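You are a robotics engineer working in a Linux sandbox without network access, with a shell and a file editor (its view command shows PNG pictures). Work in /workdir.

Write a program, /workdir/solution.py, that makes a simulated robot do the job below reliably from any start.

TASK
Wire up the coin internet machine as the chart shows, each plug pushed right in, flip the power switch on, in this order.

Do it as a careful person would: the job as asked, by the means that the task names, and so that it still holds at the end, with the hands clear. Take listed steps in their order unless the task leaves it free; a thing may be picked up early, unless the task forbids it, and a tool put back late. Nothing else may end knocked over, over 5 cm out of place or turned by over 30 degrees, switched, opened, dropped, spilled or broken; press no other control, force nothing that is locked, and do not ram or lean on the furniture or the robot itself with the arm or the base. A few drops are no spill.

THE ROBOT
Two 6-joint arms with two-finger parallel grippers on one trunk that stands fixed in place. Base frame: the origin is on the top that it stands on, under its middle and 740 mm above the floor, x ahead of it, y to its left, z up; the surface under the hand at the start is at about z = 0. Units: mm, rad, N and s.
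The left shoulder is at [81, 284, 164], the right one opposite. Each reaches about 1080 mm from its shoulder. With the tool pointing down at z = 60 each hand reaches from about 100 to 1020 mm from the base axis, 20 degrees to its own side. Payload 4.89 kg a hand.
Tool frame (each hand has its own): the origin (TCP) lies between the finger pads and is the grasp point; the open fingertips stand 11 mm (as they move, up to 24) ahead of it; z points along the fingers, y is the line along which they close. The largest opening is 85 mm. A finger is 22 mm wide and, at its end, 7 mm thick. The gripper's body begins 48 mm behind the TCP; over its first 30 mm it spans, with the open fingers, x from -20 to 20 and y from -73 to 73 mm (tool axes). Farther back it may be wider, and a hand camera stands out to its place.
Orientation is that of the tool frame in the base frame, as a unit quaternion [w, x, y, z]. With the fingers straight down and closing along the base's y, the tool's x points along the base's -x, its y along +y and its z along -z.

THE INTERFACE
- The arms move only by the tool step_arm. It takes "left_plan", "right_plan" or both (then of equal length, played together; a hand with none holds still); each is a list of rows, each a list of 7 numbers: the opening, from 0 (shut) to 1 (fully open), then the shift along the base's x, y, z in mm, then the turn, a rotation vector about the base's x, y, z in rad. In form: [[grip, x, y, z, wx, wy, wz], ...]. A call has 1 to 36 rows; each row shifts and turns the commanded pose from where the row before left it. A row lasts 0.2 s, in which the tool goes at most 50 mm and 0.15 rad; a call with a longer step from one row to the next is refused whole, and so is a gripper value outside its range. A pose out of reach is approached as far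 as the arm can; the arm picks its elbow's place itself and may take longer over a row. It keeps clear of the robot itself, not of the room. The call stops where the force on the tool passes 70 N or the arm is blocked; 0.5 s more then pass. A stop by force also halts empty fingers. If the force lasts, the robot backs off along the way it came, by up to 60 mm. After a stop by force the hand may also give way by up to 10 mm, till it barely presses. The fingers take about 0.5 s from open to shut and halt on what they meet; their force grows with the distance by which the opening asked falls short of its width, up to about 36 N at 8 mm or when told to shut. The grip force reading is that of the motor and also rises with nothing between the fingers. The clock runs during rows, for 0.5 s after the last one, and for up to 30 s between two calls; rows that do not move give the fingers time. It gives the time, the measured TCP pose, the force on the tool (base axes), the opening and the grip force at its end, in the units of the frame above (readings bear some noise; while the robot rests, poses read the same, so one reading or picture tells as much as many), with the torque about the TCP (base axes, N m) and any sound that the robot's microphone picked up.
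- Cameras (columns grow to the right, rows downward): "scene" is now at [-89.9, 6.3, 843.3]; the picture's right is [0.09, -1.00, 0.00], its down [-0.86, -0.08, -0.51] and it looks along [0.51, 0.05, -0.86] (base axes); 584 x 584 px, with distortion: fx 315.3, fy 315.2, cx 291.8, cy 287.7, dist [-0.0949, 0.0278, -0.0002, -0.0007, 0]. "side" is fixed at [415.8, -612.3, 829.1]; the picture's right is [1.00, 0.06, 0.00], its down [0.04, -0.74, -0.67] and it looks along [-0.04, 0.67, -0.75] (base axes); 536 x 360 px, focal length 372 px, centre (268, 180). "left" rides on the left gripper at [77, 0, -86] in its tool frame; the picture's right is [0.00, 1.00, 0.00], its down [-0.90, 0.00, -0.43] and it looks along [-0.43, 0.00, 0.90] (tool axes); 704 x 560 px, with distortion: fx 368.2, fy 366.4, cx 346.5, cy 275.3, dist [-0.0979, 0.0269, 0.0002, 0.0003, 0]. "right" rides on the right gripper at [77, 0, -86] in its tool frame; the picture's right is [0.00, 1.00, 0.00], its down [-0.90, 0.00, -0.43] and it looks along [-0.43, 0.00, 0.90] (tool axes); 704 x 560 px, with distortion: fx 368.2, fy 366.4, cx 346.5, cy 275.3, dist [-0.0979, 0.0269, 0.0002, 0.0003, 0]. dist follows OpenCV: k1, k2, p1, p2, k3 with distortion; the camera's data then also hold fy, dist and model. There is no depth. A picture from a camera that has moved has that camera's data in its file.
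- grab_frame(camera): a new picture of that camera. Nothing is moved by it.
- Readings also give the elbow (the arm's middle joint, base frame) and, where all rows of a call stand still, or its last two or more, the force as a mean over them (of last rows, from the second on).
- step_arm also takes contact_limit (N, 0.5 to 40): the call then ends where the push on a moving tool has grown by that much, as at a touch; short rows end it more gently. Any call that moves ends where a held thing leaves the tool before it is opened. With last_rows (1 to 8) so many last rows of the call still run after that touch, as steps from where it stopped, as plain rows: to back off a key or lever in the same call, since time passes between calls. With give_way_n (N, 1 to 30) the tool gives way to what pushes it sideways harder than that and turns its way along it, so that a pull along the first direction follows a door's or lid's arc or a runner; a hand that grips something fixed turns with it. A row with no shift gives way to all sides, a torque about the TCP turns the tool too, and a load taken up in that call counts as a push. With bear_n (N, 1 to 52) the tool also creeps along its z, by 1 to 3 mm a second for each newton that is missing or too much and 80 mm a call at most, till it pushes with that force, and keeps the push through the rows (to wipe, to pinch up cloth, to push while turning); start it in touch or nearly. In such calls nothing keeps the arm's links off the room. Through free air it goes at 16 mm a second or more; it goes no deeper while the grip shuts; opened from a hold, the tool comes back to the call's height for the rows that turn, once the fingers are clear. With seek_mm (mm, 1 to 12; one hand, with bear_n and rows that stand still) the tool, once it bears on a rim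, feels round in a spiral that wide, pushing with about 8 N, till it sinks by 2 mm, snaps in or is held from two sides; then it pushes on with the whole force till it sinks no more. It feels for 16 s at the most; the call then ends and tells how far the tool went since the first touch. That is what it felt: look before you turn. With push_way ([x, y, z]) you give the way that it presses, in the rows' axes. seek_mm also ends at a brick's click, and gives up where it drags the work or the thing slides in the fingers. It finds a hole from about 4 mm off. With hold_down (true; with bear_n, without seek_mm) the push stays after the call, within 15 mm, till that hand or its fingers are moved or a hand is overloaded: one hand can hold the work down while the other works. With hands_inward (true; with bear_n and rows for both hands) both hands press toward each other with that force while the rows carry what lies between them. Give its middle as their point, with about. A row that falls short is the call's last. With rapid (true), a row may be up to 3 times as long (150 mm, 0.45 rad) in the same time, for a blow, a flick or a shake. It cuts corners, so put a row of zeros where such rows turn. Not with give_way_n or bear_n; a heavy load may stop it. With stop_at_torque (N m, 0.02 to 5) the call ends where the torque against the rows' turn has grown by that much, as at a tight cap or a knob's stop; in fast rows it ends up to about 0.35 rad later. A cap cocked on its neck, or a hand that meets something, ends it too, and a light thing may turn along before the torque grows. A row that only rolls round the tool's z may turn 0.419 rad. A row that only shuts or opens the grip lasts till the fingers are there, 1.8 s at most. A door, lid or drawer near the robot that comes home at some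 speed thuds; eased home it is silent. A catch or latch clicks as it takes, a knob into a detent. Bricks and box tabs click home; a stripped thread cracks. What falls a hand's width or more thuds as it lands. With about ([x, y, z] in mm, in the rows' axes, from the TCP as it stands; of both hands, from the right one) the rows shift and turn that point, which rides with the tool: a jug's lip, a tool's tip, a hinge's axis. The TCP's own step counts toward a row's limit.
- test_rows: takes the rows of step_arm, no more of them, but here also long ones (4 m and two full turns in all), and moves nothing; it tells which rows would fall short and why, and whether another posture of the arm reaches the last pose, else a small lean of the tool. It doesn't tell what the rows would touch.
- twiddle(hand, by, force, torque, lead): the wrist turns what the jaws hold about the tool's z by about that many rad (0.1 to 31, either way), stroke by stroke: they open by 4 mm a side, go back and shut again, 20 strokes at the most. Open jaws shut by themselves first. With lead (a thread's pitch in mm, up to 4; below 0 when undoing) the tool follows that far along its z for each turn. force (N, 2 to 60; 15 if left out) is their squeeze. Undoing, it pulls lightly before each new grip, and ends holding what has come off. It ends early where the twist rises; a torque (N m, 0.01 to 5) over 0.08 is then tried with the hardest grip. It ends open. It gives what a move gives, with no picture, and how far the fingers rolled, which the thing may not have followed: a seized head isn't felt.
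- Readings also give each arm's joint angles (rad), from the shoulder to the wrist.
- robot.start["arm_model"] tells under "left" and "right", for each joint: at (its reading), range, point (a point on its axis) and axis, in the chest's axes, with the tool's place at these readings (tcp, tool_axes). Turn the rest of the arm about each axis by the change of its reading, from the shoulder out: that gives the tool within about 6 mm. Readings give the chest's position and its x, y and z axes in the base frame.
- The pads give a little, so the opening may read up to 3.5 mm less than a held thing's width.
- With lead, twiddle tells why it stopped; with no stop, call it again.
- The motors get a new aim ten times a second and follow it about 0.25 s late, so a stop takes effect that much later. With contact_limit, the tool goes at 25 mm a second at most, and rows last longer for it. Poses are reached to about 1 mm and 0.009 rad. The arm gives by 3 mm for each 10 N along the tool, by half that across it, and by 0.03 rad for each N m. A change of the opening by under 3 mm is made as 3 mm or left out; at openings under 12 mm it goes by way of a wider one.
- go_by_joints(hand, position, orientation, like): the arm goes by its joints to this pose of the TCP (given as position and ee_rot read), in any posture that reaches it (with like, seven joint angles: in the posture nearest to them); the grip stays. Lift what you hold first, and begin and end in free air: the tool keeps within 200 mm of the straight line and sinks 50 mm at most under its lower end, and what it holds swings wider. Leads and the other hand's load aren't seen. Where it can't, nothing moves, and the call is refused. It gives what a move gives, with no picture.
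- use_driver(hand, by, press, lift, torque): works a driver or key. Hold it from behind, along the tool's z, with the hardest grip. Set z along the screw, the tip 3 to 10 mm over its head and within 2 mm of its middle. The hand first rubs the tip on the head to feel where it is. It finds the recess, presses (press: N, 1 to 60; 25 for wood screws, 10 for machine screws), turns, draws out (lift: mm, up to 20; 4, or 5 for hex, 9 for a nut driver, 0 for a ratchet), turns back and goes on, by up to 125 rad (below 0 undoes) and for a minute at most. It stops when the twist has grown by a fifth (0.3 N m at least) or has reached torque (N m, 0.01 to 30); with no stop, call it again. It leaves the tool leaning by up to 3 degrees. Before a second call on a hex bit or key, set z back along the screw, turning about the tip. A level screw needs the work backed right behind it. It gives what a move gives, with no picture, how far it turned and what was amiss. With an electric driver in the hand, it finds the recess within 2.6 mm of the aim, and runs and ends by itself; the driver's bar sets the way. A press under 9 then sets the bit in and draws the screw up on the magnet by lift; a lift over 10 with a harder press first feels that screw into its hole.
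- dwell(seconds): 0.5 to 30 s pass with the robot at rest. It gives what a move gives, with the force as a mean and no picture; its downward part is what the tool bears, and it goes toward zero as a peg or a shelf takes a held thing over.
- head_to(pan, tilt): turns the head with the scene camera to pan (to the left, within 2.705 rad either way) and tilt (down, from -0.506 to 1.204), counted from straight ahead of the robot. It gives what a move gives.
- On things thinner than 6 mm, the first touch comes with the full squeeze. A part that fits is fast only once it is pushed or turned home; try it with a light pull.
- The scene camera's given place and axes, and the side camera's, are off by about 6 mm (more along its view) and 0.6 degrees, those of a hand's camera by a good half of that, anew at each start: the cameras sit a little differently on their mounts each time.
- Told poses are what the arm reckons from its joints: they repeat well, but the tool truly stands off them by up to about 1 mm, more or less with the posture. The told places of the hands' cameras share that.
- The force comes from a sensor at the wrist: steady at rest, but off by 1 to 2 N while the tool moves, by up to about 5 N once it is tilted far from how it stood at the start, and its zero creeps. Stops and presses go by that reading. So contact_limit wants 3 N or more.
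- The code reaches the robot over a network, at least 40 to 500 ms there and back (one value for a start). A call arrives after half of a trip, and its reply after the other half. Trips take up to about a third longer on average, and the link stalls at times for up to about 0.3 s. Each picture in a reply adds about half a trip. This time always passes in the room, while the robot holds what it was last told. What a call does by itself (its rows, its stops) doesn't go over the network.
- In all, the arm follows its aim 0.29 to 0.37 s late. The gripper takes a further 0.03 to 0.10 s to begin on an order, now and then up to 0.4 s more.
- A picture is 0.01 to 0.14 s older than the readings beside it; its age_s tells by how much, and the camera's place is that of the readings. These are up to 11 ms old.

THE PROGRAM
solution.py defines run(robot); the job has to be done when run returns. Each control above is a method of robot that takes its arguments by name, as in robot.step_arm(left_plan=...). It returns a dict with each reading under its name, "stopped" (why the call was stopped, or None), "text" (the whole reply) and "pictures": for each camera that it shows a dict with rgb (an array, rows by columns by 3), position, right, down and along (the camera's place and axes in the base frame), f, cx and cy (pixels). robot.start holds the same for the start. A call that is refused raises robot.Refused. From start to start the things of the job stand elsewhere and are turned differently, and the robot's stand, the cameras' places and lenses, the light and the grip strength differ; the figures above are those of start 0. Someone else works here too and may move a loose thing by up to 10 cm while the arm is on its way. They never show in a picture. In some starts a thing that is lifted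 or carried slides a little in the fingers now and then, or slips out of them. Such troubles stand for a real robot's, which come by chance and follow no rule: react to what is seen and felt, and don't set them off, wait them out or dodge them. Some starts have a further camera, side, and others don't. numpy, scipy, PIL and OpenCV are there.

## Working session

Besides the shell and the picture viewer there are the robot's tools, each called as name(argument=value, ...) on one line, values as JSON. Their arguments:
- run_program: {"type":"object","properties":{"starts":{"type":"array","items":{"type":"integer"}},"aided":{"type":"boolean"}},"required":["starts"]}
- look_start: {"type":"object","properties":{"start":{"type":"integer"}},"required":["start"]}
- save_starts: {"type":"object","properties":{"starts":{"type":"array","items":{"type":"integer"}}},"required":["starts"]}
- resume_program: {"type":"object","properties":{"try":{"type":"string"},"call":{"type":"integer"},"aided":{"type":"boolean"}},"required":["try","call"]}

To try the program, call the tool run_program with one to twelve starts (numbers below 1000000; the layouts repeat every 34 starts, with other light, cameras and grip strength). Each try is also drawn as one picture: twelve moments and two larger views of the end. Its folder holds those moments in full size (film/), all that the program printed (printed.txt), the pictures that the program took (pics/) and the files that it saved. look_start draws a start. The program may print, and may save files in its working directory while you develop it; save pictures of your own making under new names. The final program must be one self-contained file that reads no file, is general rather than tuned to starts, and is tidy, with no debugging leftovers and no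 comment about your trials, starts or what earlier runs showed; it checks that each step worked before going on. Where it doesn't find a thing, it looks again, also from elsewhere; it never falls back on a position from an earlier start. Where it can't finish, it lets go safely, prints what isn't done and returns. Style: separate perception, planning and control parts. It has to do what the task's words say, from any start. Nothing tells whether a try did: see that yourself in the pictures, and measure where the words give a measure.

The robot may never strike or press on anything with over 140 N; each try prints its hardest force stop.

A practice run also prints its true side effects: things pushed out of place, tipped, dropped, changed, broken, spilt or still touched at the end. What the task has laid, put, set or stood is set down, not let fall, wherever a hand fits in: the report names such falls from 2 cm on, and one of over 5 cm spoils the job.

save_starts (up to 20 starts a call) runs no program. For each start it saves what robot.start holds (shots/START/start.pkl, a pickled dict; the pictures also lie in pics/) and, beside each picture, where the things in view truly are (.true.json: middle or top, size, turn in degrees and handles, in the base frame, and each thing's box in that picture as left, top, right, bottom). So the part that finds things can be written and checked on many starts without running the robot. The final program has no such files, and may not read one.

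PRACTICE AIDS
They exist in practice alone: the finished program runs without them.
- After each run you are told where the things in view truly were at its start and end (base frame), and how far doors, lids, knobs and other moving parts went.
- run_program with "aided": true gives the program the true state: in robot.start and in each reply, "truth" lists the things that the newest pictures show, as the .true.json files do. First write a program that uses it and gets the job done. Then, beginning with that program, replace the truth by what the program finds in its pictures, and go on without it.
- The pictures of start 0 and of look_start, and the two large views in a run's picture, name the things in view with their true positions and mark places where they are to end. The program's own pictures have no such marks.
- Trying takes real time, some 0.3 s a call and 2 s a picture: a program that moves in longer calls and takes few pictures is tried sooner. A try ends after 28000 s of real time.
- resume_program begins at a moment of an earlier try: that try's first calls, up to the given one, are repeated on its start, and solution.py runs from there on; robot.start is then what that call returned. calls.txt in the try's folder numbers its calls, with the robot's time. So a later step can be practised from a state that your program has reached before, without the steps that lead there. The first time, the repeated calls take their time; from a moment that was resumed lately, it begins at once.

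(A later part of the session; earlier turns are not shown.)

View /workdir/tmp/a.png

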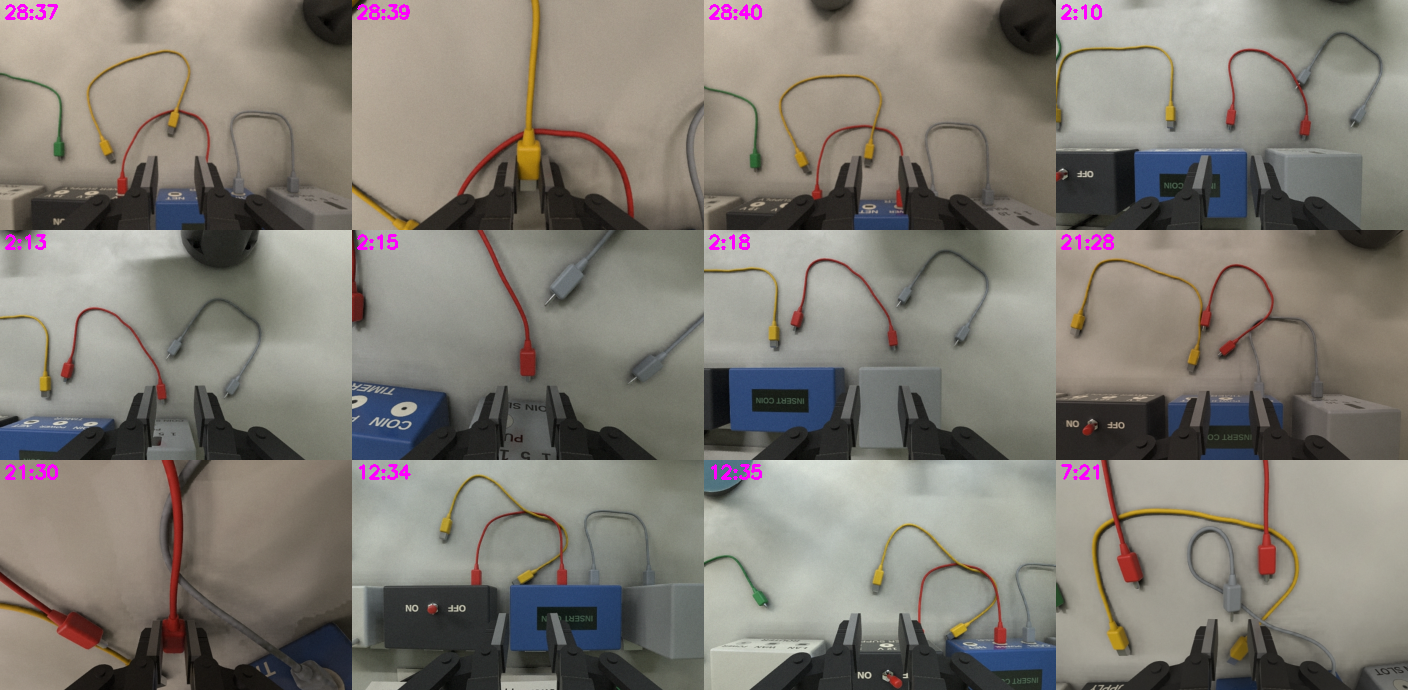

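```bash
cd /workdir && wc -l core.py && sed -n 1,480p core.py
```

```text
1392 core.py
"""Wires up the coin internet machine as its chart shows, then switches it on.

Lengths are in mm, forces in N, and angles in degrees unless they are rotation vectors.
A plug's frame lies in the middle of its body: x toward the pin, y across the width, z up.
The machine's frame lies on the table under the 12 V socket: x into the boxes, y to the left.
"""
import itertools
from collections import Counter
from dataclasses import dataclass, replace

import cv2
import numpy as np
from scipy import ndimage
from scipy.optimize import least_squares
from scipy.spatial.transform import Rotation

# ======================================================================================
# The job and the shapes of its things
# ======================================================================================

CHART = {
    "grey": ("coin PULSE", "timer COIN"),
    "red": ("timer POWER", "supply 5 V"),
    "yellow": ("timer NET", "router LAN"),
    "green": ("supply 12 V", "router POWER"),
}
SOCKETS = {
    "coin PULSE": (355, "jack"),
    "timer COIN": (255, "jack"),
    "timer POWER": (200, "barrel"),
    "timer NET": (145, "net"),
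    "supply 5 V": (55, "barrel"),
    "supply 12 V": (0, "barrel"),
    "supply 19 V": (-55, "barrel"),
    "router LAN": (-145, "net"),
    "router WAN": (-200, "net"),
    "router POWER": (-255, "barrel"),
}
SOCKET_HEIGHT = 40.0
CASES = {
    "coin": ((0, 330, 0), (95, 420, 140)),
    "timer": ((0, 117, 0), (100, 283, 80)),
    "supply": ((0, -82, 0), (100, 82, 80)),
    "router": ((0, -284, 0), (100, -116, 78)),
    "switch": ((25, -18, 80), (45, 18, 112)),
    "left antenna": ((80, -140, 78), (115, -95, 205)),
    "right antenna": ((80, -305, 78), (115, -260, 205)),
    "chart": ((145, -170, 0), (340, 370, 330)),
}
SWITCH_PIVOT = np.array([35.0, 0.0, 82.0])
SWITCH_LEVER, SWITCH_THROW, KNOB_RADIUS = 24.0, 25.0, 6.0

BODY = np.array([14.0, 8.0, 7.0])
BODY_ROUNDING = 2.5
BOOT_LENGTH = 10.0
PIN_LENGTH = {"grey": 14.0, "red": 10.0, "yellow": 13.0, "green": 10.0}
CORD_SPAN = {"grey": 220.0, "red": 230.0, "yellow": 330.0, "green": 290.0}
CORD_HEIGHT = 3.0
LOOP_REACH = 140.0

FINGERTIP = 24.0
FINGER_HALF_WIDTH = 11.0
FULL_OPENING = 85.0
OPENING = 28.0
ARM_GIVE = 0.3
SIDES = {"left": 1.0, "right": -1.0}


class Setback(Exception):
    """A step did not work out; the job looks again and goes on from there."""


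# ======================================================================================
# Geometry
# ======================================================================================

def turn(axis, degrees):
    return Rotation.from_euler(axis, degrees, degrees=True).as_matrix()


def pointing_down(tilt=0.0, yaw=0.0):
    """Tool axes with the fingers down and leaning ahead by tilt."""
    return turn("z", yaw) @ turn("y", -tilt) @ np.diag([-1.0, 1.0, -1.0])


def grid(*axes):
    return np.stack(np.meshgrid(*axes, indexing="ij"), -1).astype(float)


class Pose:
    def __init__(self, p=(0, 0, 0), R=np.eye(3)):
        self.p = np.array(p, float)
        self.R = np.array(R, float)

    def __matmul__(self, other):
        return Pose(self.p + self.R @ other.p, self.R @ other.R)

    def inverse(self):
        return Pose(-self.R.T @ self.p, self.R.T)

    def place(self, points):
        return np.asarray(points, float) @ self.R.T + self.p

    def local(self, points):
        return (np.asarray(points, float) - self.p) @ self.R

    def shifted(self, x=0.0, y=0.0, z=0.0):
        """Moved along the outer frame's axes."""
        return Pose(self.p + (x, y, z), self.R)

    def ahead(self, x=0.0, y=0.0, z=0.0):
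        """Moved along its own axes."""
        return Pose(self.place((x, y, z)), self.R)

    def varied(self, change):
        return self @ Pose(change[:3], Rotation.from_rotvec(change[3:]).as_matrix())

    def raised_to(self, height):
        return self.shifted(z=max(0.0, height - self.p[2]))

    def towards(self, other, share):
        swing = Rotation.from_matrix(other.R @ self.R.T).as_rotvec()
        return Pose(self.p + share * (other.p - self.p),
                    Rotation.from_rotvec(share * swing).as_matrix() @ self.R)

    def distance(self, other):
        return float(np.linalg.norm(other.p - self.p))

    def angle(self, other):
        return float(np.degrees(Rotation.from_matrix(other.R @ self.R.T).magnitude()))

    @property
    def heading(self):
        """Turn about the vertical, read from the y axis, which stays level."""
        return float(np.degrees(np.arctan2(-self.R[0, 1], self.R[1, 1])))


def lying(x, y, heading):
    return Pose((x, y, BODY[2]), turn("z", heading))


class Block:
    def __init__(self, pose, low, high):
        low, high = np.array(low, float), np.array(high, float)
        self.pose = pose.ahead(*(low + high) / 2)
        self.half = (high - low) / 2

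    def distance(self, points):
        gaps = np.abs(self.pose.local(points)) - self.half
        return np.linalg.norm(np.maximum(gaps, 0), axis=-1) + np.minimum(gaps.max(-1), 0)

    def entry(self, origin, rays, margin=0.0):
        """How far each ray runs before it enters the block; infinite where it misses."""
        start, half = self.pose.local(origin), self.half + margin
        inverse = 1 / (rays @ self.pose.R + 1e-9)
        a, b = (-half - start) * inverse, (half - start) * inverse
        near, far = np.minimum(a, b).max(-1), np.maximum(a, b).min(-1)
        return np.where((near < far) & (far > 0), near, np.inf)

    def lattice(self, spacing):
        axes = [np.linspace(-h, h, int(np.ceil(2 * h / spacing)) + 1) for h in self.half]
        points = grid(*axes).reshape(-1, 3)
        return self.pose.place(points[(np.abs(points) > self.half - 1e-6).any(1)])


class Machine:
    def __init__(self, pose):
        self.pose = pose
        self.blocks = {name: Block(pose, *case) for name, case in CASES.items()}

    def socket(self, name):
        return self.pose.ahead(0, SOCKETS[name][0], SOCKET_HEIGHT)

    def seat(self, name):
        """Pose of a plug that is right in."""
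        return self.socket(name).ahead(-BODY[0])

    def knob(self, on):
        lever = turn("x", SWITCH_THROW if on else -SWITCH_THROW) @ (0, 0, SWITCH_LEVER)
        return self.pose.place(SWITCH_PIVOT + lever)


def finger_blocks(opening):
    """Fingers and knuckles in the tool's frame."""
    gap, width = opening / 2, FINGER_HALF_WIDTH
    parts = [(width, gap, gap + 7.5, 18, FINGERTIP), (width, gap, gap + 14.5, -15, 18),
             (15, gap, gap + 34, -30, -15), (20, gap, 50 + gap / 2, -48, -30)]
    return [Block(Pose(), (-x, min(s * inner, s * outer), back), (x, max(s * inner, s * outer), front))
            for x, inner, outer, back, front in parts for s in (1, -1)]


PALM = Block(Pose(), (-20, -70, -85), (20, 70, -48))
HAND_REAR = (PALM, Block(Pose(), (-39, -39, -170), (39, 39, -78)),
             Block(Pose(), (39, -25, -130), (100, 25, -70)),
             Block(Pose(), (-55, -55, -300), (55, 55, -170)))


# ======================================================================================
# Perception
# ======================================================================================

def ramp(values, low, high):
    return np.clip((values - low) / (high - low), 0, 1)


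class View:
    """A picture with its camera; a hand's view also knows where the tool stood."""

    def __init__(self, picture, correction=np.zeros(6), mount=None, opening=OPENING):
        self.picture, self.mount, self.opening = picture, mount, opening
        self.rgb = np.asarray(picture["rgb"], np.float32)
        self.told = self.pose_of(picture)
        self.focal = np.array([picture["f"], picture.get("fy", picture["f"])], float)
        self.centre = np.array([picture["cx"], picture["cy"]], float)
        self.lens = np.array(picture.get("dist", np.zeros(5)), float)
        self.camera = self.told.varied(correction)
        self.tool = None if mount is None else self.told @ mount.inverse()
        self.maps = {}

    @staticmethod
    def pose_of(picture):
        axes = np.array([picture["right"], picture["down"], picture["along"]], float).T
        return Pose(picture["position"], Rotation.from_matrix(axes).as_matrix())

    def corrected(self, correction):
        return View(self.picture, correction, self.mount, self.opening)

    def project(self, points, camera=None):
        local = (camera or self.camera).local(points)
        flat = local[..., :2] / np.maximum(local[..., 2:], 1.0)
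        x, y = np.moveaxis(np.clip(flat, -4, 4), -1, 0)
        k1, k2, p1, p2, k3 = self.lens
        r2 = x * x + y * y
        radial = 1 + r2 * (k1 + r2 * (k2 + r2 * k3))
        bent = (x * radial + 2 * p1 * x * y + p2 * (r2 + 2 * x * x),
                y * radial + p1 * (r2 + 2 * y * y) + 2 * p2 * x * y)
        return np.stack(bent, -1) * self.focal + self.centre

    def rays(self, pixels):
        matrix = np.array([[self.focal[0], 0, self.centre[0]], [0, self.focal[1], self.centre[1]], [0, 0, 1]])
        flat = cv2.undistortPoints(np.asarray(pixels, float).reshape(-1, 1, 2), matrix, self.lens)[:, 0]
        rays = np.c_[flat, np.ones(len(flat))] @ self.camera.R.T
        return rays / np.linalg.norm(rays, axis=1, keepdims=True)

    def on_level(self, pixels, height):
        rays = self.rays(pixels)
        return self.camera.p + rays * ((height - self.camera.p[2]) / np.minimum(rays[:, 2:], -1e-3))

    def sample(self, image, points):
        pixels = self.project(points)
        return ndimage.map_coordinates(image, [pixels[..., 1], pixels[..., 0]], order=1)

    def own_hand(self):
        return [] if self.tool is None else [
            Block(self.tool @ part.pose, -part.half, part.half) for part in [*finger_blocks(self.opening), PALM]]

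    def shows(self, points, blocks=(), margin=2.0, border=3):
        """Which points lie in the picture and not behind the fingers or the given blocks."""
        offsets = np.asarray(points, float) - self.camera.p
        ranges = np.linalg.norm(offsets, axis=-1)
        pixels = self.project(points)
        seen = ((pixels > border) & (pixels < np.array(self.rgb.shape[1::-1]) - 1 - border)).all(-1)
        for block in [*blocks, *self.own_hand()]:
            seen &= block.entry(self.camera.p, offsets / ranges[..., None], margin) > ranges
        return seen

    def colour(self, name):
        """A map that is about 1 on things of that colour and 0 elsewhere."""
        if not self.maps:
            self.maps = colour_maps(self.rgb)
        return self.maps[name]


def colour_maps(rgb):
    smooth = cv2.GaussianBlur(rgb, (0, 0), 0.6) + 6
    brightest, dimmest = smooth.max(2), smooth.min(2)
    plain = (dimmest > 0.68 * brightest) & (brightest > 0.4 * np.percentile(brightest, 90))
    white = np.median(smooth[plain] / brightest[plain][:, None], axis=0)
    r, g, b = np.moveaxis(smooth / white, -1, 0)
    top = np.maximum(np.maximum(r, g), b) + 6
    maps = {
        "red": ramp((r - 1.25 * np.maximum(g, b)) / top, 0.0, 0.42) * ramp(b / g, 0.5, 0.65),
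        "yellow": ramp((np.minimum(0.85 * r, g) - b) / top, 0.06, 0.5) * ramp(g / r, 0.5, 0.62),
        "green": ramp((g - np.maximum(r, b)) / top, 0.06, 0.4),
        "blue": ramp((b - np.maximum(r, g)) / top, 0.15, 0.4),
    }
    vivid = ndimage.maximum_filter(sum(maps.values()), 3) > 0.12
    blueness = np.log(b / np.sqrt(r * g))
    table = np.where(vivid | ~plain, 0, blueness)[::4, ::4]
    coded = np.uint8(np.clip(table * 400 + 128, 0, 255))
    ground = cv2.resize((cv2.medianBlur(coded, 29) - np.float32(128)) / 400, rgb.shape[1::-1])
    maps["grey"] = np.where(vivid, 0, np.clip((blueness - ground) / 0.12, -0.5, 1.5))
    maps["light"] = smooth.mean(2)
    return {name: image.astype(np.float32) for name, image in maps.items()}


def find_machine(view):
    """A rough pose of the machine from the blue timer case, or None."""
    low, high = (np.array(corner, float) for corner in CASES["timer"])
    middle = np.array([*(low + high)[:2] / 2, high[2]])
    top = grid(np.linspace(3, high[0] - 3, 9), np.linspace(low[1] + 3, high[1] - 3, 13), [high[2]]).reshape(-1, 3)
    around = grid([-45, -30, high[0] + 5, high[0] + 15], np.linspace(low[1], high[1], 9), [high[2]]).reshape(-1, 3)
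    beside = grid(np.linspace(10, high[0], 9), [low[1] - 8, high[1] + 8], [high[2]]).reshape(-1, 3)
    labels, count = ndimage.label(ndimage.binary_opening(view.colour("blue") > 0.7, iterations=2))
    if not count:
        return None
    rows, columns = np.nonzero(labels == np.argmax(np.bincount(labels.ravel())[1:]) + 1)
    guess = np.median(view.on_level(np.c_[columns, rows], high[2]), axis=0) - middle
    origins = guess + grid(np.arange(-60, 61, 3), np.arange(-60, 61, 3), [0]).reshape(-1, 1, 3)

    def blueness(points):
        return np.where(view.shows(points), view.sample(view.colour("blue"), points), 0.4).mean(1)

    scores = blueness(origins + top) - blueness(origins + np.vstack([around, beside]))
    return Machine(Pose(origins[scores.argmax(), 0])) if scores.max() > 0.45 else None


def find_hole(view, socket, kind, reach, upper_part=False):
    """The middle of a socket's hole on the machine's face, or None."""
    step, radius = 0.25, 7.5 if upper_part and kind != "net" else 8.5 if upper_part else 10.0

    def square(half):
        return np.arange(-half, half + step / 2, step)

    z, y = np.moveaxis(grid(square(radius), square(radius)), -1, 0)
    outside = {"jack": np.hypot(y, z) - 2.2, "barrel": np.hypot(y, z) - 3.2,
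               "net": np.maximum(abs(y) - 6.3, abs(z) - 4.4)}[kind]
    used = (np.hypot(y, z) <= radius) & ((z > -2.5) | (not upper_part))
    span = square(radius + reach)
    face = socket.place(grid([0], span, span)[0].transpose(1, 0, 2))
    match = cv2.matchTemplate(view.sample(view.colour("light"), face), np.float32(ramp(outside, -0.6, 0.6)),
                              cv2.TM_CCOEFF_NORMED, mask=np.float32(used))
    match = np.nan_to_num(match, posinf=0, neginf=0)
    row, column = np.unravel_index(match.argmax(), match.shape)
    if match.max() < 0.8 or not (0 < row < len(match) - 1 and 0 < column < len(match) - 1):
        return None
    return socket.place((0, column * step - reach, row * step - reach))


def sight_sockets(views, machine, reach):
    """Each hole that is found near its expected place, as view, point on the machine and pixel."""
    sightings = []
    for view, (name, (offset, kind)) in itertools.product(views, SOCKETS.items()):
        socket = machine.socket(name)
        hole = find_hole(view, socket, kind, reach) if view.shows(socket.p, margin=6, border=25) else None
        if hole is not None:
            sightings.append((view, (0, offset, SOCKET_HEIGHT), view.project(hole)))
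    return sightings


def fit_sockets(views, machine):
    """A camera's mounting error, the machine's pose and the number of holes that bear them out."""
    correction = np.zeros(6)
    for reach in (25, 8):
        sightings = sight_sockets([view.corrected(correction) for view in views], machine, reach)
        if len(sightings) < 4:
            return correction, machine, 0

        def errors(x):
            pose = Pose(x[6:9], turn("z", x[9]))
            misses = [view.project(pose.place(point), view.told.varied(x[:6])) - pixel
                      for view, point, pixel in sightings]
            return np.r_[np.ravel(misses) / 0.4, x[:3] / 4, x[3:6] / 0.008, x[8] / 0.4]

        start = np.r_[correction, machine.pose.p, machine.pose.heading]
        fit = least_squares(errors, start, loss="soft_l1", x_scale="jac")
        correction, machine = fit.x[:6], Machine(Pose(fit.x[6:9], turn("z", fit.x[9])))
    misses = np.linalg.norm(fit.fun[:2 * len(sightings)].reshape(-1, 2), axis=1)
    return correction, machine, int((misses < 3).sum())


def calibrate(views, machine):
    """The best fit of the sockets; their even spacing calls for trying the neighbouring places too."""
    fits = [fit_sockets(views, Machine(machine.pose.ahead(y=shift))) for shift in (0, 40, -40)]
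    correction, machine, count = max(fits, key=lambda fit: fit[2])
    if count < 7:
        raise Setback("too few sockets are in sight")
    return correction, machine


def plug_surface():
    """Points that span the rounded body and the conical boot."""
    outward = grid(*[(0, 0.5, 1)] * 3).reshape(-1, 3)
    outward = outward[outward.max(1) == 1]
    corner = BODY - BODY_ROUNDING + BODY_ROUNDING * outward / np.linalg.norm(outward, axis=1, keepdims=True)
    body = (grid(*[(-1, 1)] * 3).reshape(-1, 1, 3) * corner).reshape(-1, 3)
    angles = np.linspace(0, 2 * np.pi, 12, endpoint=False)
    boot = [np.c_[np.full(12, x), r * np.cos(angles), r * np.sin(angles)]
            for x, r in ((-BODY[0], 4.4), (-BODY[0] - BOOT_LENGTH, 2.9))]
    return body, np.vstack(boot)


PLUG_PARTS = plug_surface()


def hull_distance(pixels, corners):
    """Signed distance of pixels from the convex outline of the corners."""
    hull = corners[cv2.convexHull(np.float32(corners), returnPoints=False)[:, 0]]
    edges = np.roll(hull, -1, 0) - hull
    normals = edges[:, ::-1] * (1, -1) / (np.linalg.norm(edges, axis=1, keepdims=True) + 1e-9)
    return (pixels @ normals.T - (hull * normals).sum(1)).max(1)


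def outline_distance(view, plug, pixels):
    return np.minimum(*(hull_distance(pixels, view.project(plug.place(part))) for part in PLUG_PARTS))


class Patch:
    """The pixels of one view around a plug that can tell the plug from its ground."""

    def __init__(self, view, colour, plug, machine, band, held):
        self.view = view
        span = view.camera.distance(plug)
        scale = view.focal[0] / span
        corners = view.project(plug.place(np.vstack(PLUG_PARTS)))
        low = np.maximum(corners.min(0) - band * scale - 3, 0).astype(int)
        high = np.minimum(corners.max(0) + band * scale + 3, np.array(view.rgb.shape[1::-1]) - 1).astype(int)
        pixels = grid(np.arange(low[0], high[0] + 1), np.arange(low[1], high[1] + 1)).reshape(-1, 2)
        outside = outline_distance(view, plug, pixels)
        near = np.abs(outside) < band * scale + 2
        self.pixels, self.shown, self.contrast = pixels[:0], 0.0, 0.0
        if near.sum() < 60:
            return
        pixels, outside = pixels[near], outside[near]
        index = tuple(pixels[:, ::-1].astype(int).T)
        usable = sum(view.colour(other)[index] for other in CHART if other not in (colour, "grey")) < 0.15
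        rays = view.rays(pixels)
        cord = Block(plug, (-45, -5, -5), (-BODY[0] - BOOT_LENGTH - 1, 5, 5))
        pin = Block(plug, (BODY[0], -3, -3), (BODY[0] + PIN_LENGTH[colour], 3, 3))
        for block in (cord, pin) if colour == "grey" else (cord,):
            usable &= np.isinf(block.entry(view.camera.p, rays)) | (outside < -1)
        if not held:
            for block in view.own_hand():
                usable &= np.isinf(block.entry(view.camera.p, rays, 2))
            for name, block in machine.blocks.items():
                alike = colour == "grey" and name in ("coin", "supply")
                usable &= block.entry(view.camera.p, rays, 2) >= (np.inf if alike else span - 12)
        values = view.colour(colour)[index]
        inner, outer = usable & (outside < -1), usable & (outside > 1)
        if min(inner.sum(), outer.sum()) < 15:
            return
        ground, level = np.median(values[outer]), np.median(values[inner])
        self.shown = inner.sum() / (outside < -1).sum()
        self.contrast = level - ground
        self.pixels = pixels[usable]
        self.cover = ramp(values[usable], ground, ground + max(self.contrast, 0.5))

    def misfit(self, plug):
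        if not len(self.pixels):
            return np.zeros(0)
        return 0.5 - 0.5 * np.tanh(outline_distance(self.view, plug, self.pixels) / 1.1) - self.cover


ON_TABLE, IN_HAND = (0, 1, 5), (0, 1)
FIT_SCALE = np.array([1, 1, 1, 0.06, 0.04, 0.04])


def fit_plug(view, colour, plug, machine, free, held=False):
    """Fits a plug's outline in the given degrees of freedom; gives its pose and a match from 0 to 1."""
    free = list(free)

    def varied(x):
        change = np.zeros(6)
        change[free] = x * FIT_SCALE[free]
        return plug.varied(change)

    def misfits(x):
        return np.r_[0.08 * x, patch.misfit(varied(x))]

    def slopes(x, step=0.05):
        here = misfits(x)
        return np.column_stack([(misfits(x + step * unit) - here) / step for unit in np.eye(len(x))])

    x = np.zeros(len(free))
    for band in (5.0, 3.0):
        patch = Patch(view, colour, varied(x), machine, band, held)
        x = least_squares(misfits, x, jac=slopes, loss="soft_l1", f_scale=0.3, max_nfev=20, xtol=1e-3, ftol=1e-4).x
    plug = varied(x)
    if patch.shown < 0.4 or patch.contrast < 0.4:
        return plug, 0.0
```

```bash
cd /workdir && sed -n 480,960p core.py
```

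```text
        return plug, 0.0
    return plug, float(1 - 2 * np.abs(patch.misfit(plug)).mean())


PLUG_INSIDE = np.vstack([grid((-11, -5, 0, 5, 11), (-5, 0, 5), [2]).reshape(-1, 3),
                         grid((-17, -20, -23, -27, -31), [0], [0]).reshape(-1, 3)])
PLUG_AROUND = np.vstack([grid((-20, -10, 0, 10), (-13, 13), [0]).reshape(-1, 3),
                         grid((21, 27, 33), (-4, 0, 4), [0]).reshape(-1, 3),
                         grid((-22, -28), (-8, 8), [0]).reshape(-1, 3)])


def match_plug(view, colour, spot, machine):
    """The best plug lying within a few mm of a spot, with its match."""
    centres = spot[:2] + grid(*[np.arange(-6, 7, 2)] * 2).reshape(-1, 2)
    headings = np.arange(-180, 180, 10)
    image = np.clip(view.colour(colour), 0, 1)

    def cover(pattern):
        turned = np.stack([pattern @ turn("z", heading).T for heading in headings])
        return view.sample(image, np.c_[centres, np.full(len(centres), BODY[2])][:, None, None] + turned).mean(-1)

    scores = cover(PLUG_INSIDE) - 0.7 * cover(PLUG_AROUND)
    centre, heading = np.unravel_index(scores.argmax(), scores.shape)
    if scores.max() < 0.3:
        return None, 0.0
    return fit_plug(view, colour, lying(*centres[centre], headings[heading]), machine, ON_TABLE)


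class TableMap:
    """A view spread out over the table, with what is hidden left out."""

    STEP = 2.0

    def __init__(self, view, machine):
        self.view, self.machine = view, machine
        self.points = grid(np.arange(90, 640, self.STEP), np.arange(-660, 660, self.STEP), [BODY[2]])[:, :, 0]
        self.seen = view.shows(self.points, machine.blocks.values())

    def spread(self, colour):
        return self.view.sample(self.view.colour(colour), self.points) * self.seen

    def plugs(self, colour, near=None):
        """The plugs of a colour that lie in view, each with its match, the best first."""
        image = self.spread(colour)
        blobs = ndimage.uniform_filter(np.minimum(image, 1), 6) - 0.6 * ndimage.uniform_filter(image, 24)
        peaks = (blobs == ndimage.maximum_filter(blobs, 11)) & (blobs > 0.4)
        spots = self.points[peaks][np.argsort(-blobs[peaks])]
        if near is not None:
            spots = spots[np.linalg.norm(spots - near, axis=1) < 30]
        found = []
        for plug, match in sorted((match_plug(self.view, colour, spot, self.machine) for spot in spots[:6]),
                                  key=lambda result: -result[1]):
            if match > 0.6 and all(plug.distance(other) > 14 for other, _ in found):
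                found.append((plug, match))
        return found

    def cord(self, colour):
        """The points of the table that a lead covers."""
        image = self.spread(colour)
        if colour == "grey":
            image = ndimage.white_tophat(ndimage.gaussian_filter(image, 0.5), 11)
        labels, _ = ndimage.label(image > 0.45, np.ones((3, 3)))
        return self.points[(labels > 0) & (np.bincount(labels.ravel())[labels] > 12)]


def cord_sites(points, plug):
    """Poses on a stretch of cord with x along it and toward its plug, the nearest first."""
    sites = []
    distances = np.linalg.norm(points - plug.p, axis=1)
    for point in points[np.argsort(distances)][(np.sort(distances) > 32) & (np.sort(distances) < 130)]:
        near = points[np.linalg.norm(points - point, axis=1) < 11, :2]
        if len(near) < 12 or any(np.linalg.norm(site.p - point) < 12 for site in sites):
            continue
        (across, along), axes = np.linalg.eigh(np.cov(near.T))
        if across < 5 and along > 22:
            x, y = np.copysign(1, axes[:, 1] @ (plug.p - point)[:2]) * axes[:, 1]
            sites.append(lying(*near.mean(0), np.degrees(np.arctan2(y, x))))
    return sites[:7]


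def seat_gap(view, colour, seat, machine):
    """How far a plug stands out of its seat; None if it is not there."""
    fits = [fit_plug(view, colour, seat.ahead(-out), machine, IN_HAND) for out in (0, 7)]
    plug, match = max(fits, key=lambda fit: fit[1])
    x, y, _ = seat.local(plug.p)
    return -x if match > 0.5 and abs(y) < 4 and -x < PIN_LENGTH[colour] else None


def switch_is_on(view, machine):
    """Which way the red knob leans; None if that cannot be seen."""
    patch = grid(*[(-2, 0, 2)] * 3).reshape(-1, 3)
    off, on = (view.sample(view.colour("red"), machine.knob(state) + patch).mean() for state in (False, True))
    return None if abs(on - off) < 0.3 else bool(on > off)


# ======================================================================================
# Planning
# ======================================================================================

STAND_OFF = 12.0
CARRY_HEIGHT = 62.0
HOVER_HEIGHT = 95.0
SAFE_HEIGHT = 260.0
TOUCHING, LOW_GAP, HIGH_GAP = -1.5, 1.8, 5.2
DIRECT, SHIFT, DRAG = "plug to socket", "plug to free spot", "cord to free spot"
HAND_POINTS = {}


def hand_points(opening):
    if opening not in HAND_POINTS:
        HAND_POINTS[opening] = np.vstack([part.lattice(7) for part in finger_blocks(opening)[:4]]
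                                         + [part.lattice(14) for part in [*finger_blocks(opening)[4:], *HAND_REAR]])
    return HAND_POINTS[opening]


def clearance(tool, opening, blocks):
    points = tool.place(hand_points(opening))
    near = [block for block in blocks if block.distance(tool.p) < 330]
    return min((float(block.distance(points).min()) for block in near), default=np.inf)


def path_is_clear(poses, opening, blocks, margin):
    for start, end in zip(poses, poses[1:]):
        count = int(max(start.distance(end) / 20, start.angle(end) / 8)) + 1
        least = min(margin, clearance(start, opening, blocks) - 1, clearance(end, opening, blocks) - 1)
        if any(clearance(start.towards(end, k / count), opening, blocks) < least for k in range(1, count)):
            return False
    return True


def side_for(point):
    return "left" if point[1] >= 0 else "right"


def station(side):
    """A pose high over the hand's half of the table, with the camera looking straight down."""
    return Pose((400, 240 * SIDES[side], 340), pointing_down(-25))


def parking(side):
    return Pose((420, 520 * SIDES[side], 380), pointing_down())


def long_way_round(start, goal):
    """Poses that turn the tool to the goal the other way about the vertical."""
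    short = (goal.heading - start.heading + 180) % 360 - 180
    swing = short - np.copysign(360, short)
    return [Pose(start.p + k / 3 * (goal.p - start.p), pointing_down(0, start.heading + k / 3 * swing)) for k in (1, 2)]


def routes(side, start, goal):
    """Ways through free air, the shortest first."""
    up, over = start.raised_to(SAFE_HEIGHT), goal.raised_to(SAFE_HEIGHT)
    hub = Pose((400, 130 * SIDES[side], SAFE_HEIGHT + 20), pointing_down())
    yield [goal]
    yield [start.raised_to(goal.p[2]), goal.raised_to(start.p[2]), goal]
    yield [up, over, goal]
    if start.angle(goal) > 50:
        yield [up, *long_way_round(up, over), over, goal]
    yield [up, hub, over, goal]
    yield [hub, goal]


def lookouts(side, spot, height):
    """Tool poses from which the camera looks down on a spot, the nearest first."""
    above = Pose((spot[0] + 68, spot[1], height), pointing_down(-25))
    return [above.towards(station(side), share) for share in (0, 0.2, 0.4, 0.7, 1)]


def socket_lookouts(side, machine, attempt):
    """Three tool poses that show the middle sockets from different angles and ranges."""
    s, face = SIDES[side], machine.pose.p[0]
    y = -s * 50 * attempt
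    return [Pose((face - 110, y + s * 60, 200), pointing_down(10)),
            Pose((face - 70, y + s * 90, 110), pointing_down(28, -20 * s)),
            Pose((face - 70, y + s * 20, 110), pointing_down(25, 25 * s))]


def hanging_height(points, seats):
    """How high a cord hangs at these places when it is plugged in at the seats."""
    reach = np.min([np.linalg.norm(points[:, :2] - seat.p[:2], axis=1) for seat in seats], axis=0)
    return np.interp(reach, (40, 170), (SOCKET_HEIGHT, CORD_HEIGHT))


def coming_loop(colour, machine):
    """Points along the course that a lead takes once both its plugs are in."""
    left, right = (SOCKETS[name][0] for name in CHART[colour])
    corners = [(0, left), (45 - LOOP_REACH, left), (-LOOP_REACH, left - 40),
               (-LOOP_REACH, right + 40), (45 - LOOP_REACH, right), (0, right)]
    points = machine.pose.place(np.vstack([np.linspace((*a, 0), (*b, 0), 30) for a, b in zip(corners, corners[1:])]))
    points[:, 2] = hanging_height(points, [machine.seat(name) for name in CHART[colour]])
    return points


def room(spots, cords):
    """The free space around spots on the table; a cord takes more of it the higher it hangs."""
    distances = np.linalg.norm(np.atleast_2d(spots)[:, None, :2] - cords[:, :2], axis=2)
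    return (distances - 0.4 * cords[:, 2]).min(1, initial=200)


@dataclass
class Errand:
    """A plug and its socket. One that lies where an earlier lead will hang is only moved aside."""
    colour: str
    plug: Pose
    socket: str
    aside: bool = False


def pair_up(colour, plugs, seated, machine):
    """Gives a lead's loose plugs the open sockets so that the cord does not cross itself."""
    sockets = [name for name in CHART[colour] if name not in seated]
    if len(plugs) < len(sockets):
        sockets.sort(key=lambda name: sum(machine.seat(name).distance(plug) for plug in plugs))
    from_left = sorted(plugs, key=lambda plug: -machine.pose.local(plug.p)[1])
    return [Errand(colour, plug, socket) for plug, socket in zip(from_left, sockets)]


def next_errand(colour, loose, seated, machine, failures):
    """Clears the lead's course first; then takes the end that leaves the other one best placed."""
    colours = list(CHART)
    for later in colours[colours.index(colour) + 1:] if failures["aside"] < 5 else ():
        for errand in pair_up(later, loose[later], seated, machine):
            if room(errand.plug.p, coming_loop(colour, machine))[0] < 22:
                return replace(errand, aside=True)
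    hanging = np.vstack([np.zeros((0, 3)), *(coming_loop(name, machine) for name in set(seated.values()))])
    ends = pair_up(colour, loose[colour], seated, machine)
    if not ends:
        raise Setback(f"the {colour} plug has gone")

    def awkwardness(errand):
        seat = machine.seat(errand.socket)
        return 250 * failures[errand.socket] + sum(
            8 * max(0, 90 - room(end.plug.p, hanging)[0]) - seat.distance(end.plug) for end in ends if end is not errand)

    return min(ends, key=awkwardness)


@dataclass
class Grasp:
    """A way to take a plug, by its body or at a site on its cord."""
    kind: str
    lean: float
    slide: float
    gap: float
    opening: float
    flipped: bool = False
    cost: float = 0.0
    site: Pose = Pose()
    spot: Pose = None

    @property
    def hold(self):
        """The tool's pose in the plug's frame."""
        axes = turn("y", -self.lean) @ pointing_down(0, 180 if self.flipped else 0)
        height = self.gap - BODY[2] + FINGER_HALF_WIDTH * abs(np.sin(np.radians(self.lean)))
        return self.site @ Pose((self.slide, 0, height), axes).ahead(z=-FINGERTIP)

    def way_down(self, plug):
        """The tool's poses over the plug, just short of it and around it."""
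        tool = plug @ self.hold
        return [tool.ahead(z=-45).raised_to(HOVER_HEIGHT), tool.ahead(z=-22), tool]

    def way_on(self, plug, seat, colour):
        """The plug's poses from where it lies to the front of its socket, or to the free spot."""
        if self.kind == DRAG:
            off = plug.shifted(z=9)
            back = off.shifted(*-15 * (plug @ self.site).R[:, 0])
            return [off, back, back.towards(self.spot.shifted(z=9), 0.5), self.spot.shifted(z=9), self.spot.shifted(z=3)]
        if self.kind == SHIFT:
            return [*way_up(plug, seat), self.spot.raised_to(CARRY_HEIGHT), self.spot.shifted(z=1)]
        front = seat.ahead(-PIN_LENGTH[colour] - STAND_OFF)
        return [*way_up(plug, seat), front.ahead(-8).raised_to(CARRY_HEIGHT), front]


def way_up(plug, seat):
    """Off the table, out from under the row of sockets and up over the cords."""
    off = plug.shifted(z=6)
    out = off.shifted(*-max(seat.local(plug.p)[0] + 40, 0) * seat.R[:, 0])
    return [off, out, out.raised_to(CARRY_HEIGHT)]


class Surroundings:
    """What lies around a plug: the cases, other plugs, cords on the table and cords in the air."""

    def __init__(self, errand, table, loose, seated):
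        self.errand, self.table = errand, table
        self.plug, self.machine = plug, machine = errand.plug, table.machine
        self.seat = machine.seat(errand.socket)
        self.mate = next((machine.seat(name) for name in CHART[errand.colour] if name in seated), None)
        others = [other for other in loose if other is not plug] + [machine.seat(name) for name in seated]
        self.blocks = [*machine.blocks.values(),
                       *(Block(other, -BODY, BODY + (8, 0, 0)) for other in others if other.distance(plug) < 200)]
        self.sites = cord_sites(table.cord(errand.colour), plug)
        cords = {colour: self.cord_in_space(colour, seated) for colour in CHART}
        stiff_ends = [machine.seat(name).place(grid(np.arange(-60, 10, 2), [0], [0]).reshape(-1, 3)) for name in seated]
        self.own = cords.pop(errand.colour)
        self.others = np.vstack([*cords.values(), *stiff_ends])
        self.earlier = list(CHART)[:list(CHART).index(errand.colour)]
        coming = [coming_loop(colour, machine) for colour in self.earlier if not set(CHART[colour]) <= set(seated)]
        own_far = self.own[np.linalg.norm(self.own - plug.p, axis=1) > 90]
        self.clutter = np.vstack([self.others[::2], own_far[::2], *coming])

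    def cord_in_space(self, colour, seated):
        """A lead's points at their likely heights, less the plug itself."""
        points, view = self.table.cord(colour), self.table.view
        along, across, _ = np.abs(self.plug.local(points)).T
        heights = np.full(len(points), CORD_HEIGHT)
        seats = [self.machine.seat(name) for name in CHART[colour] if name in seated]
        if colour == self.errand.colour:
            points, heights = (values[(along > 34) | (across > 15)] for values in (points, heights))
        elif ((along < 13) & (across < 4)).sum() >= 3:
            heights[np.hypot(along, across) < 40] = 11.0
        if not len(points):
            return points
        if seats:
            heights = np.maximum(heights, hanging_height(points, seats))
        return view.on_level(view.project(points), heights[:, None])

    def in_reach_of(self, tool, opening):
        """The heights of the cord points that fingers at this pose would meet."""
        own = self.own[np.abs(tool.local(self.own)[:, 1]) > 10]
        points = np.vstack([self.others, own])
        points = points[np.linalg.norm(points - tool.p, axis=1) < 70]
        met = np.zeros(len(points), bool)
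        for share in (0.4, 0.7, 1.0):
            x, y, z = np.abs(tool.local(points * (1, 1, share))).T
            met |= (x < FINGER_HALF_WIDTH + 1) & (y < opening / 2 + np.where(points[:, 2] > 12, 9, 7))
        return points[met, 2]

    def snags(self, grasp):
        """How much cord the fingers would land on or pinch; infinite where a hanging one would be caught."""
        heights = self.in_reach_of(self.plug @ grasp.hold, grasp.opening)
        along, across, _ = np.abs(self.plug.local(self.others)).T
        overhead = (along < 24) & (across < 8) & (self.others[:, 2] > 12) & (grasp.kind != DRAG)
        return np.inf if (heights > 12).sum() + overhead.sum() > 3 else int((heights > grasp.gap).sum())

    def has_room(self, grasp):
        poses = grasp.way_down(self.plug)
        above_table = poses[-1].place(hand_points(grasp.opening))[:, 2].min() > grasp.gap - 1
        return above_table and all(clearance(pose, grasp.opening, self.blocks) > 2.5 for pose in poses)

    def lets_through(self, grasp, poses):
        """Whether the hand's way keeps off the cases and, low over the table, off hanging cords."""
        if not path_is_clear(poses, 16.0, self.machine.blocks.values(), 3):
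            return False
        passed = [start.towards(end, share) for start, end in zip(poses, poses[1:]) for share in (0.25, 0.5, 0.75, 1)]
        return grasp.kind != DRAG or all((self.in_reach_of(pose, 6.0) > 20).sum() <= 3 for pose in passed)


def grasp_options(around, failures):
    """Grasps with room for the hand, the most promising first."""
    options = []
    widths = ((OPENING, 0.0), (22.0, 0.6))
    gaps = ((LOW_GAP, 0.0), (HIGH_GAP, 0.8))
    for lean in () if around.errand.aside else (15, 10, 20, 5, 0, 27):
        for slide, (gap, a), (opening, b) in itertools.product((-2, -7), gaps, widths):
            options.append(Grasp(DIRECT, lean, slide, gap, opening, cost=abs(lean - 15) / 10 + abs(slide + 2) / 8 + a + b))
    for lean, flipped in itertools.product((0, -15, 15, -30, 30, -42, 42), (False, True)):
        cost = abs(lean) / 20 + 2 * flipped
        for slide, (gap, a), (opening, b) in itertools.product((0, -8, 8, -15, 15), gaps, widths):
            options.append(Grasp(SHIFT, lean, slide + lean / 8, gap, opening, flipped, 6 + cost + abs(slide) / 8 + a + b))
        for site in around.sites if abs(lean) < 40 else ():
            options.append(Grasp(DRAG, lean, 0, TOUCHING, 22.0, flipped, 11 + cost + site.distance(around.plug) / 20,
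                                 around.plug.inverse() @ site))
    for grasp in options:
        snags = around.snags(grasp)
        grasp.cost += 4.5 * failures[grasp.kind] + (9 + snags / 5 if snags > 1 else 0)
    tried = set()
    for grasp in sorted(options, key=lambda grasp: grasp.cost):
        posture = (grasp.kind, grasp.lean, grasp.flipped, grasp.site)
        if posture in tried or np.isinf(grasp.cost) or not around.has_room(grasp):
            continue
        if grasp.kind != DIRECT or clearance(around.seat @ grasp.hold, OPENING, around.machine.blocks.values()) > 1.5:
            tried.add(posture)
            yield grasp


def free_spots(around, bases):
    """Places where a plug can be laid to be taken again for its socket, the best first."""
    plug, machine = around.plug, around.machine
    offsets = grid(np.arange(-230, -40, 10), np.arange(-260, 261, 10), [0]).reshape(-1, 3)
    spots = around.seat.place(offsets) * (1, 1, 0) + (0, 0, BODY[2])
    cost = np.linalg.norm(spots - plug.p, axis=1) + 0.3 * np.linalg.norm(offsets, axis=1)
    cost += 400 * (np.linalg.norm(spots - plug.p, axis=1) < 20)
    cost += 200 * ~around.table.view.shows(spots, machine.blocks.values(), margin=8, border=20)
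    cost += 14 * np.maximum(0, 42 - room(spots, around.clutter))
    own = SOCKETS[around.errand.socket][0]
    for leg in (SOCKETS[name][0] - own for colour in around.earlier for name in CHART[colour]):
        cost += 300 * ((offsets[:, 0] > -LOOP_REACH) & (offsets[:, 1] / leg > 1))
    for base in bases:
        cost += 6 * np.maximum(0, 335 - np.linalg.norm(spots[:, :2] - base[:2], axis=1))
    if around.mate is not None:
        cost += 20 * np.maximum(0, np.linalg.norm(spots - around.mate.p, axis=1) - CORD_SPAN[around.errand.colour])
    chosen = []
    for spot in spots[np.argsort(cost)]:
        if len(chosen) < 6 and all(np.linalg.norm(spot - other) > 30 for other in chosen):
            chosen.append(spot)
    return [lying(*spot[:2], machine.pose.heading) for spot in chosen]


def plans(around, failures, bases):
    """Each grasp with the hand's poses from over the plug to its goal, where nothing is in the way."""
    spots = free_spots(around, bases)
    for grasp in grasp_options(around, failures):
        for spot in {DIRECT: [None], SHIFT: spots[:2], DRAG: spots}[grasp.kind]:
            plan = replace(grasp, spot=spot)
            down = plan.way_down(around.plug)
            onward = [pose @ plan.hold for pose in plan.way_on(around.plug, around.seat, around.errand.colour)]
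            if around.lets_through(plan, [down[-1], *onward]):
                yield plan, down + onward + ([around.seat.ahead(8) @ plan.hold] if plan.kind == DIRECT else [])


# ======================================================================================
# Control
# ======================================================================================

class Arm:
    """One hand with its camera."""

    def __init__(self, robot, side, readings):
        self.robot, self.side, self.readings = robot, side, readings
        self.opening = OPENING
        self.correction = np.zeros(6)
        self.machine = None
        self.way_back = None
        self.mount = self.pose.inverse() @ View.pose_of(robot.start["pictures"][side])
        self.base = np.array(robot.start["arm_model"][side]["point"][0], float)

    @property
    def pose(self):
        w, *xyz = self.readings[self.side + "_ee_rot"]
        return Pose(self.readings[self.side + "_position"], Rotation.from_quat([*xyz, w]).as_matrix())

    @property
    def force(self):
        return np.array(self.readings[self.side + "_contact_force"], float)

    @property
    def width(self):
        return float(self.readings[self.side + "_gripper_width"])

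    @property
    def holds_plug(self):
        return self.opening == 0 and 12.5 < self.width < 17.8

    def look(self):
        picture = self.robot.grab_frame(camera=self.side)["pictures"][self.side]
        return View(picture, self.correction, self.mount, self.width)

    def play(self, steps, **options):
        """Runs shifts and turns with the present opening; tells whether they ran to their end."""
        for first in range(0, len(steps), 36):
            rows = [[self.opening / FULL_OPENING, *map(float, step)] for step in steps[first:first + 36]]
            self.readings.update(self.robot.step_arm(**{self.side + "_plan": rows}, **options))
            if self.readings["stopped"]:
                return False
        return True

    def steps_through(self, poses, stride, swing=0.14):
        steps = []
        for start, end in zip([self.pose, *poses], poses):
            whole = np.r_[end.p - start.p, Rotation.from_matrix(end.R @ start.R.T).as_rotvec()]
            count = int(max(np.linalg.norm(whole[:3]) / stride, np.linalg.norm(whole[3:]) / swing)) + 1
            steps += [whole / count] * count
        return steps

    def reaches(self, poses):
        rows = [[self.opening / FULL_OPENING, *map(float, step)] for step in self.steps_through(poses, 4000, 2.0)]
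        try:
            return "every row is in reach" in self.robot.test_rows(**{self.side + "_plan": rows})["text"]
        except self.robot.Refused:
            return False

    def follow(self, poses, stride=45.0, touch=None):
        """Goes through the poses; with touch, slowly and only until something resists by that force."""
        options = {} if touch is None else {"contact_limit": touch}
        ran = self.play([*self.steps_through(poses, stride), np.zeros(6)], **options)
        return ran and self.pose.distance(poses[-1]) < 4 and self.pose.angle(poses[-1]) < 3

    def go(self, poses, stride=45.0, touch=None):
```

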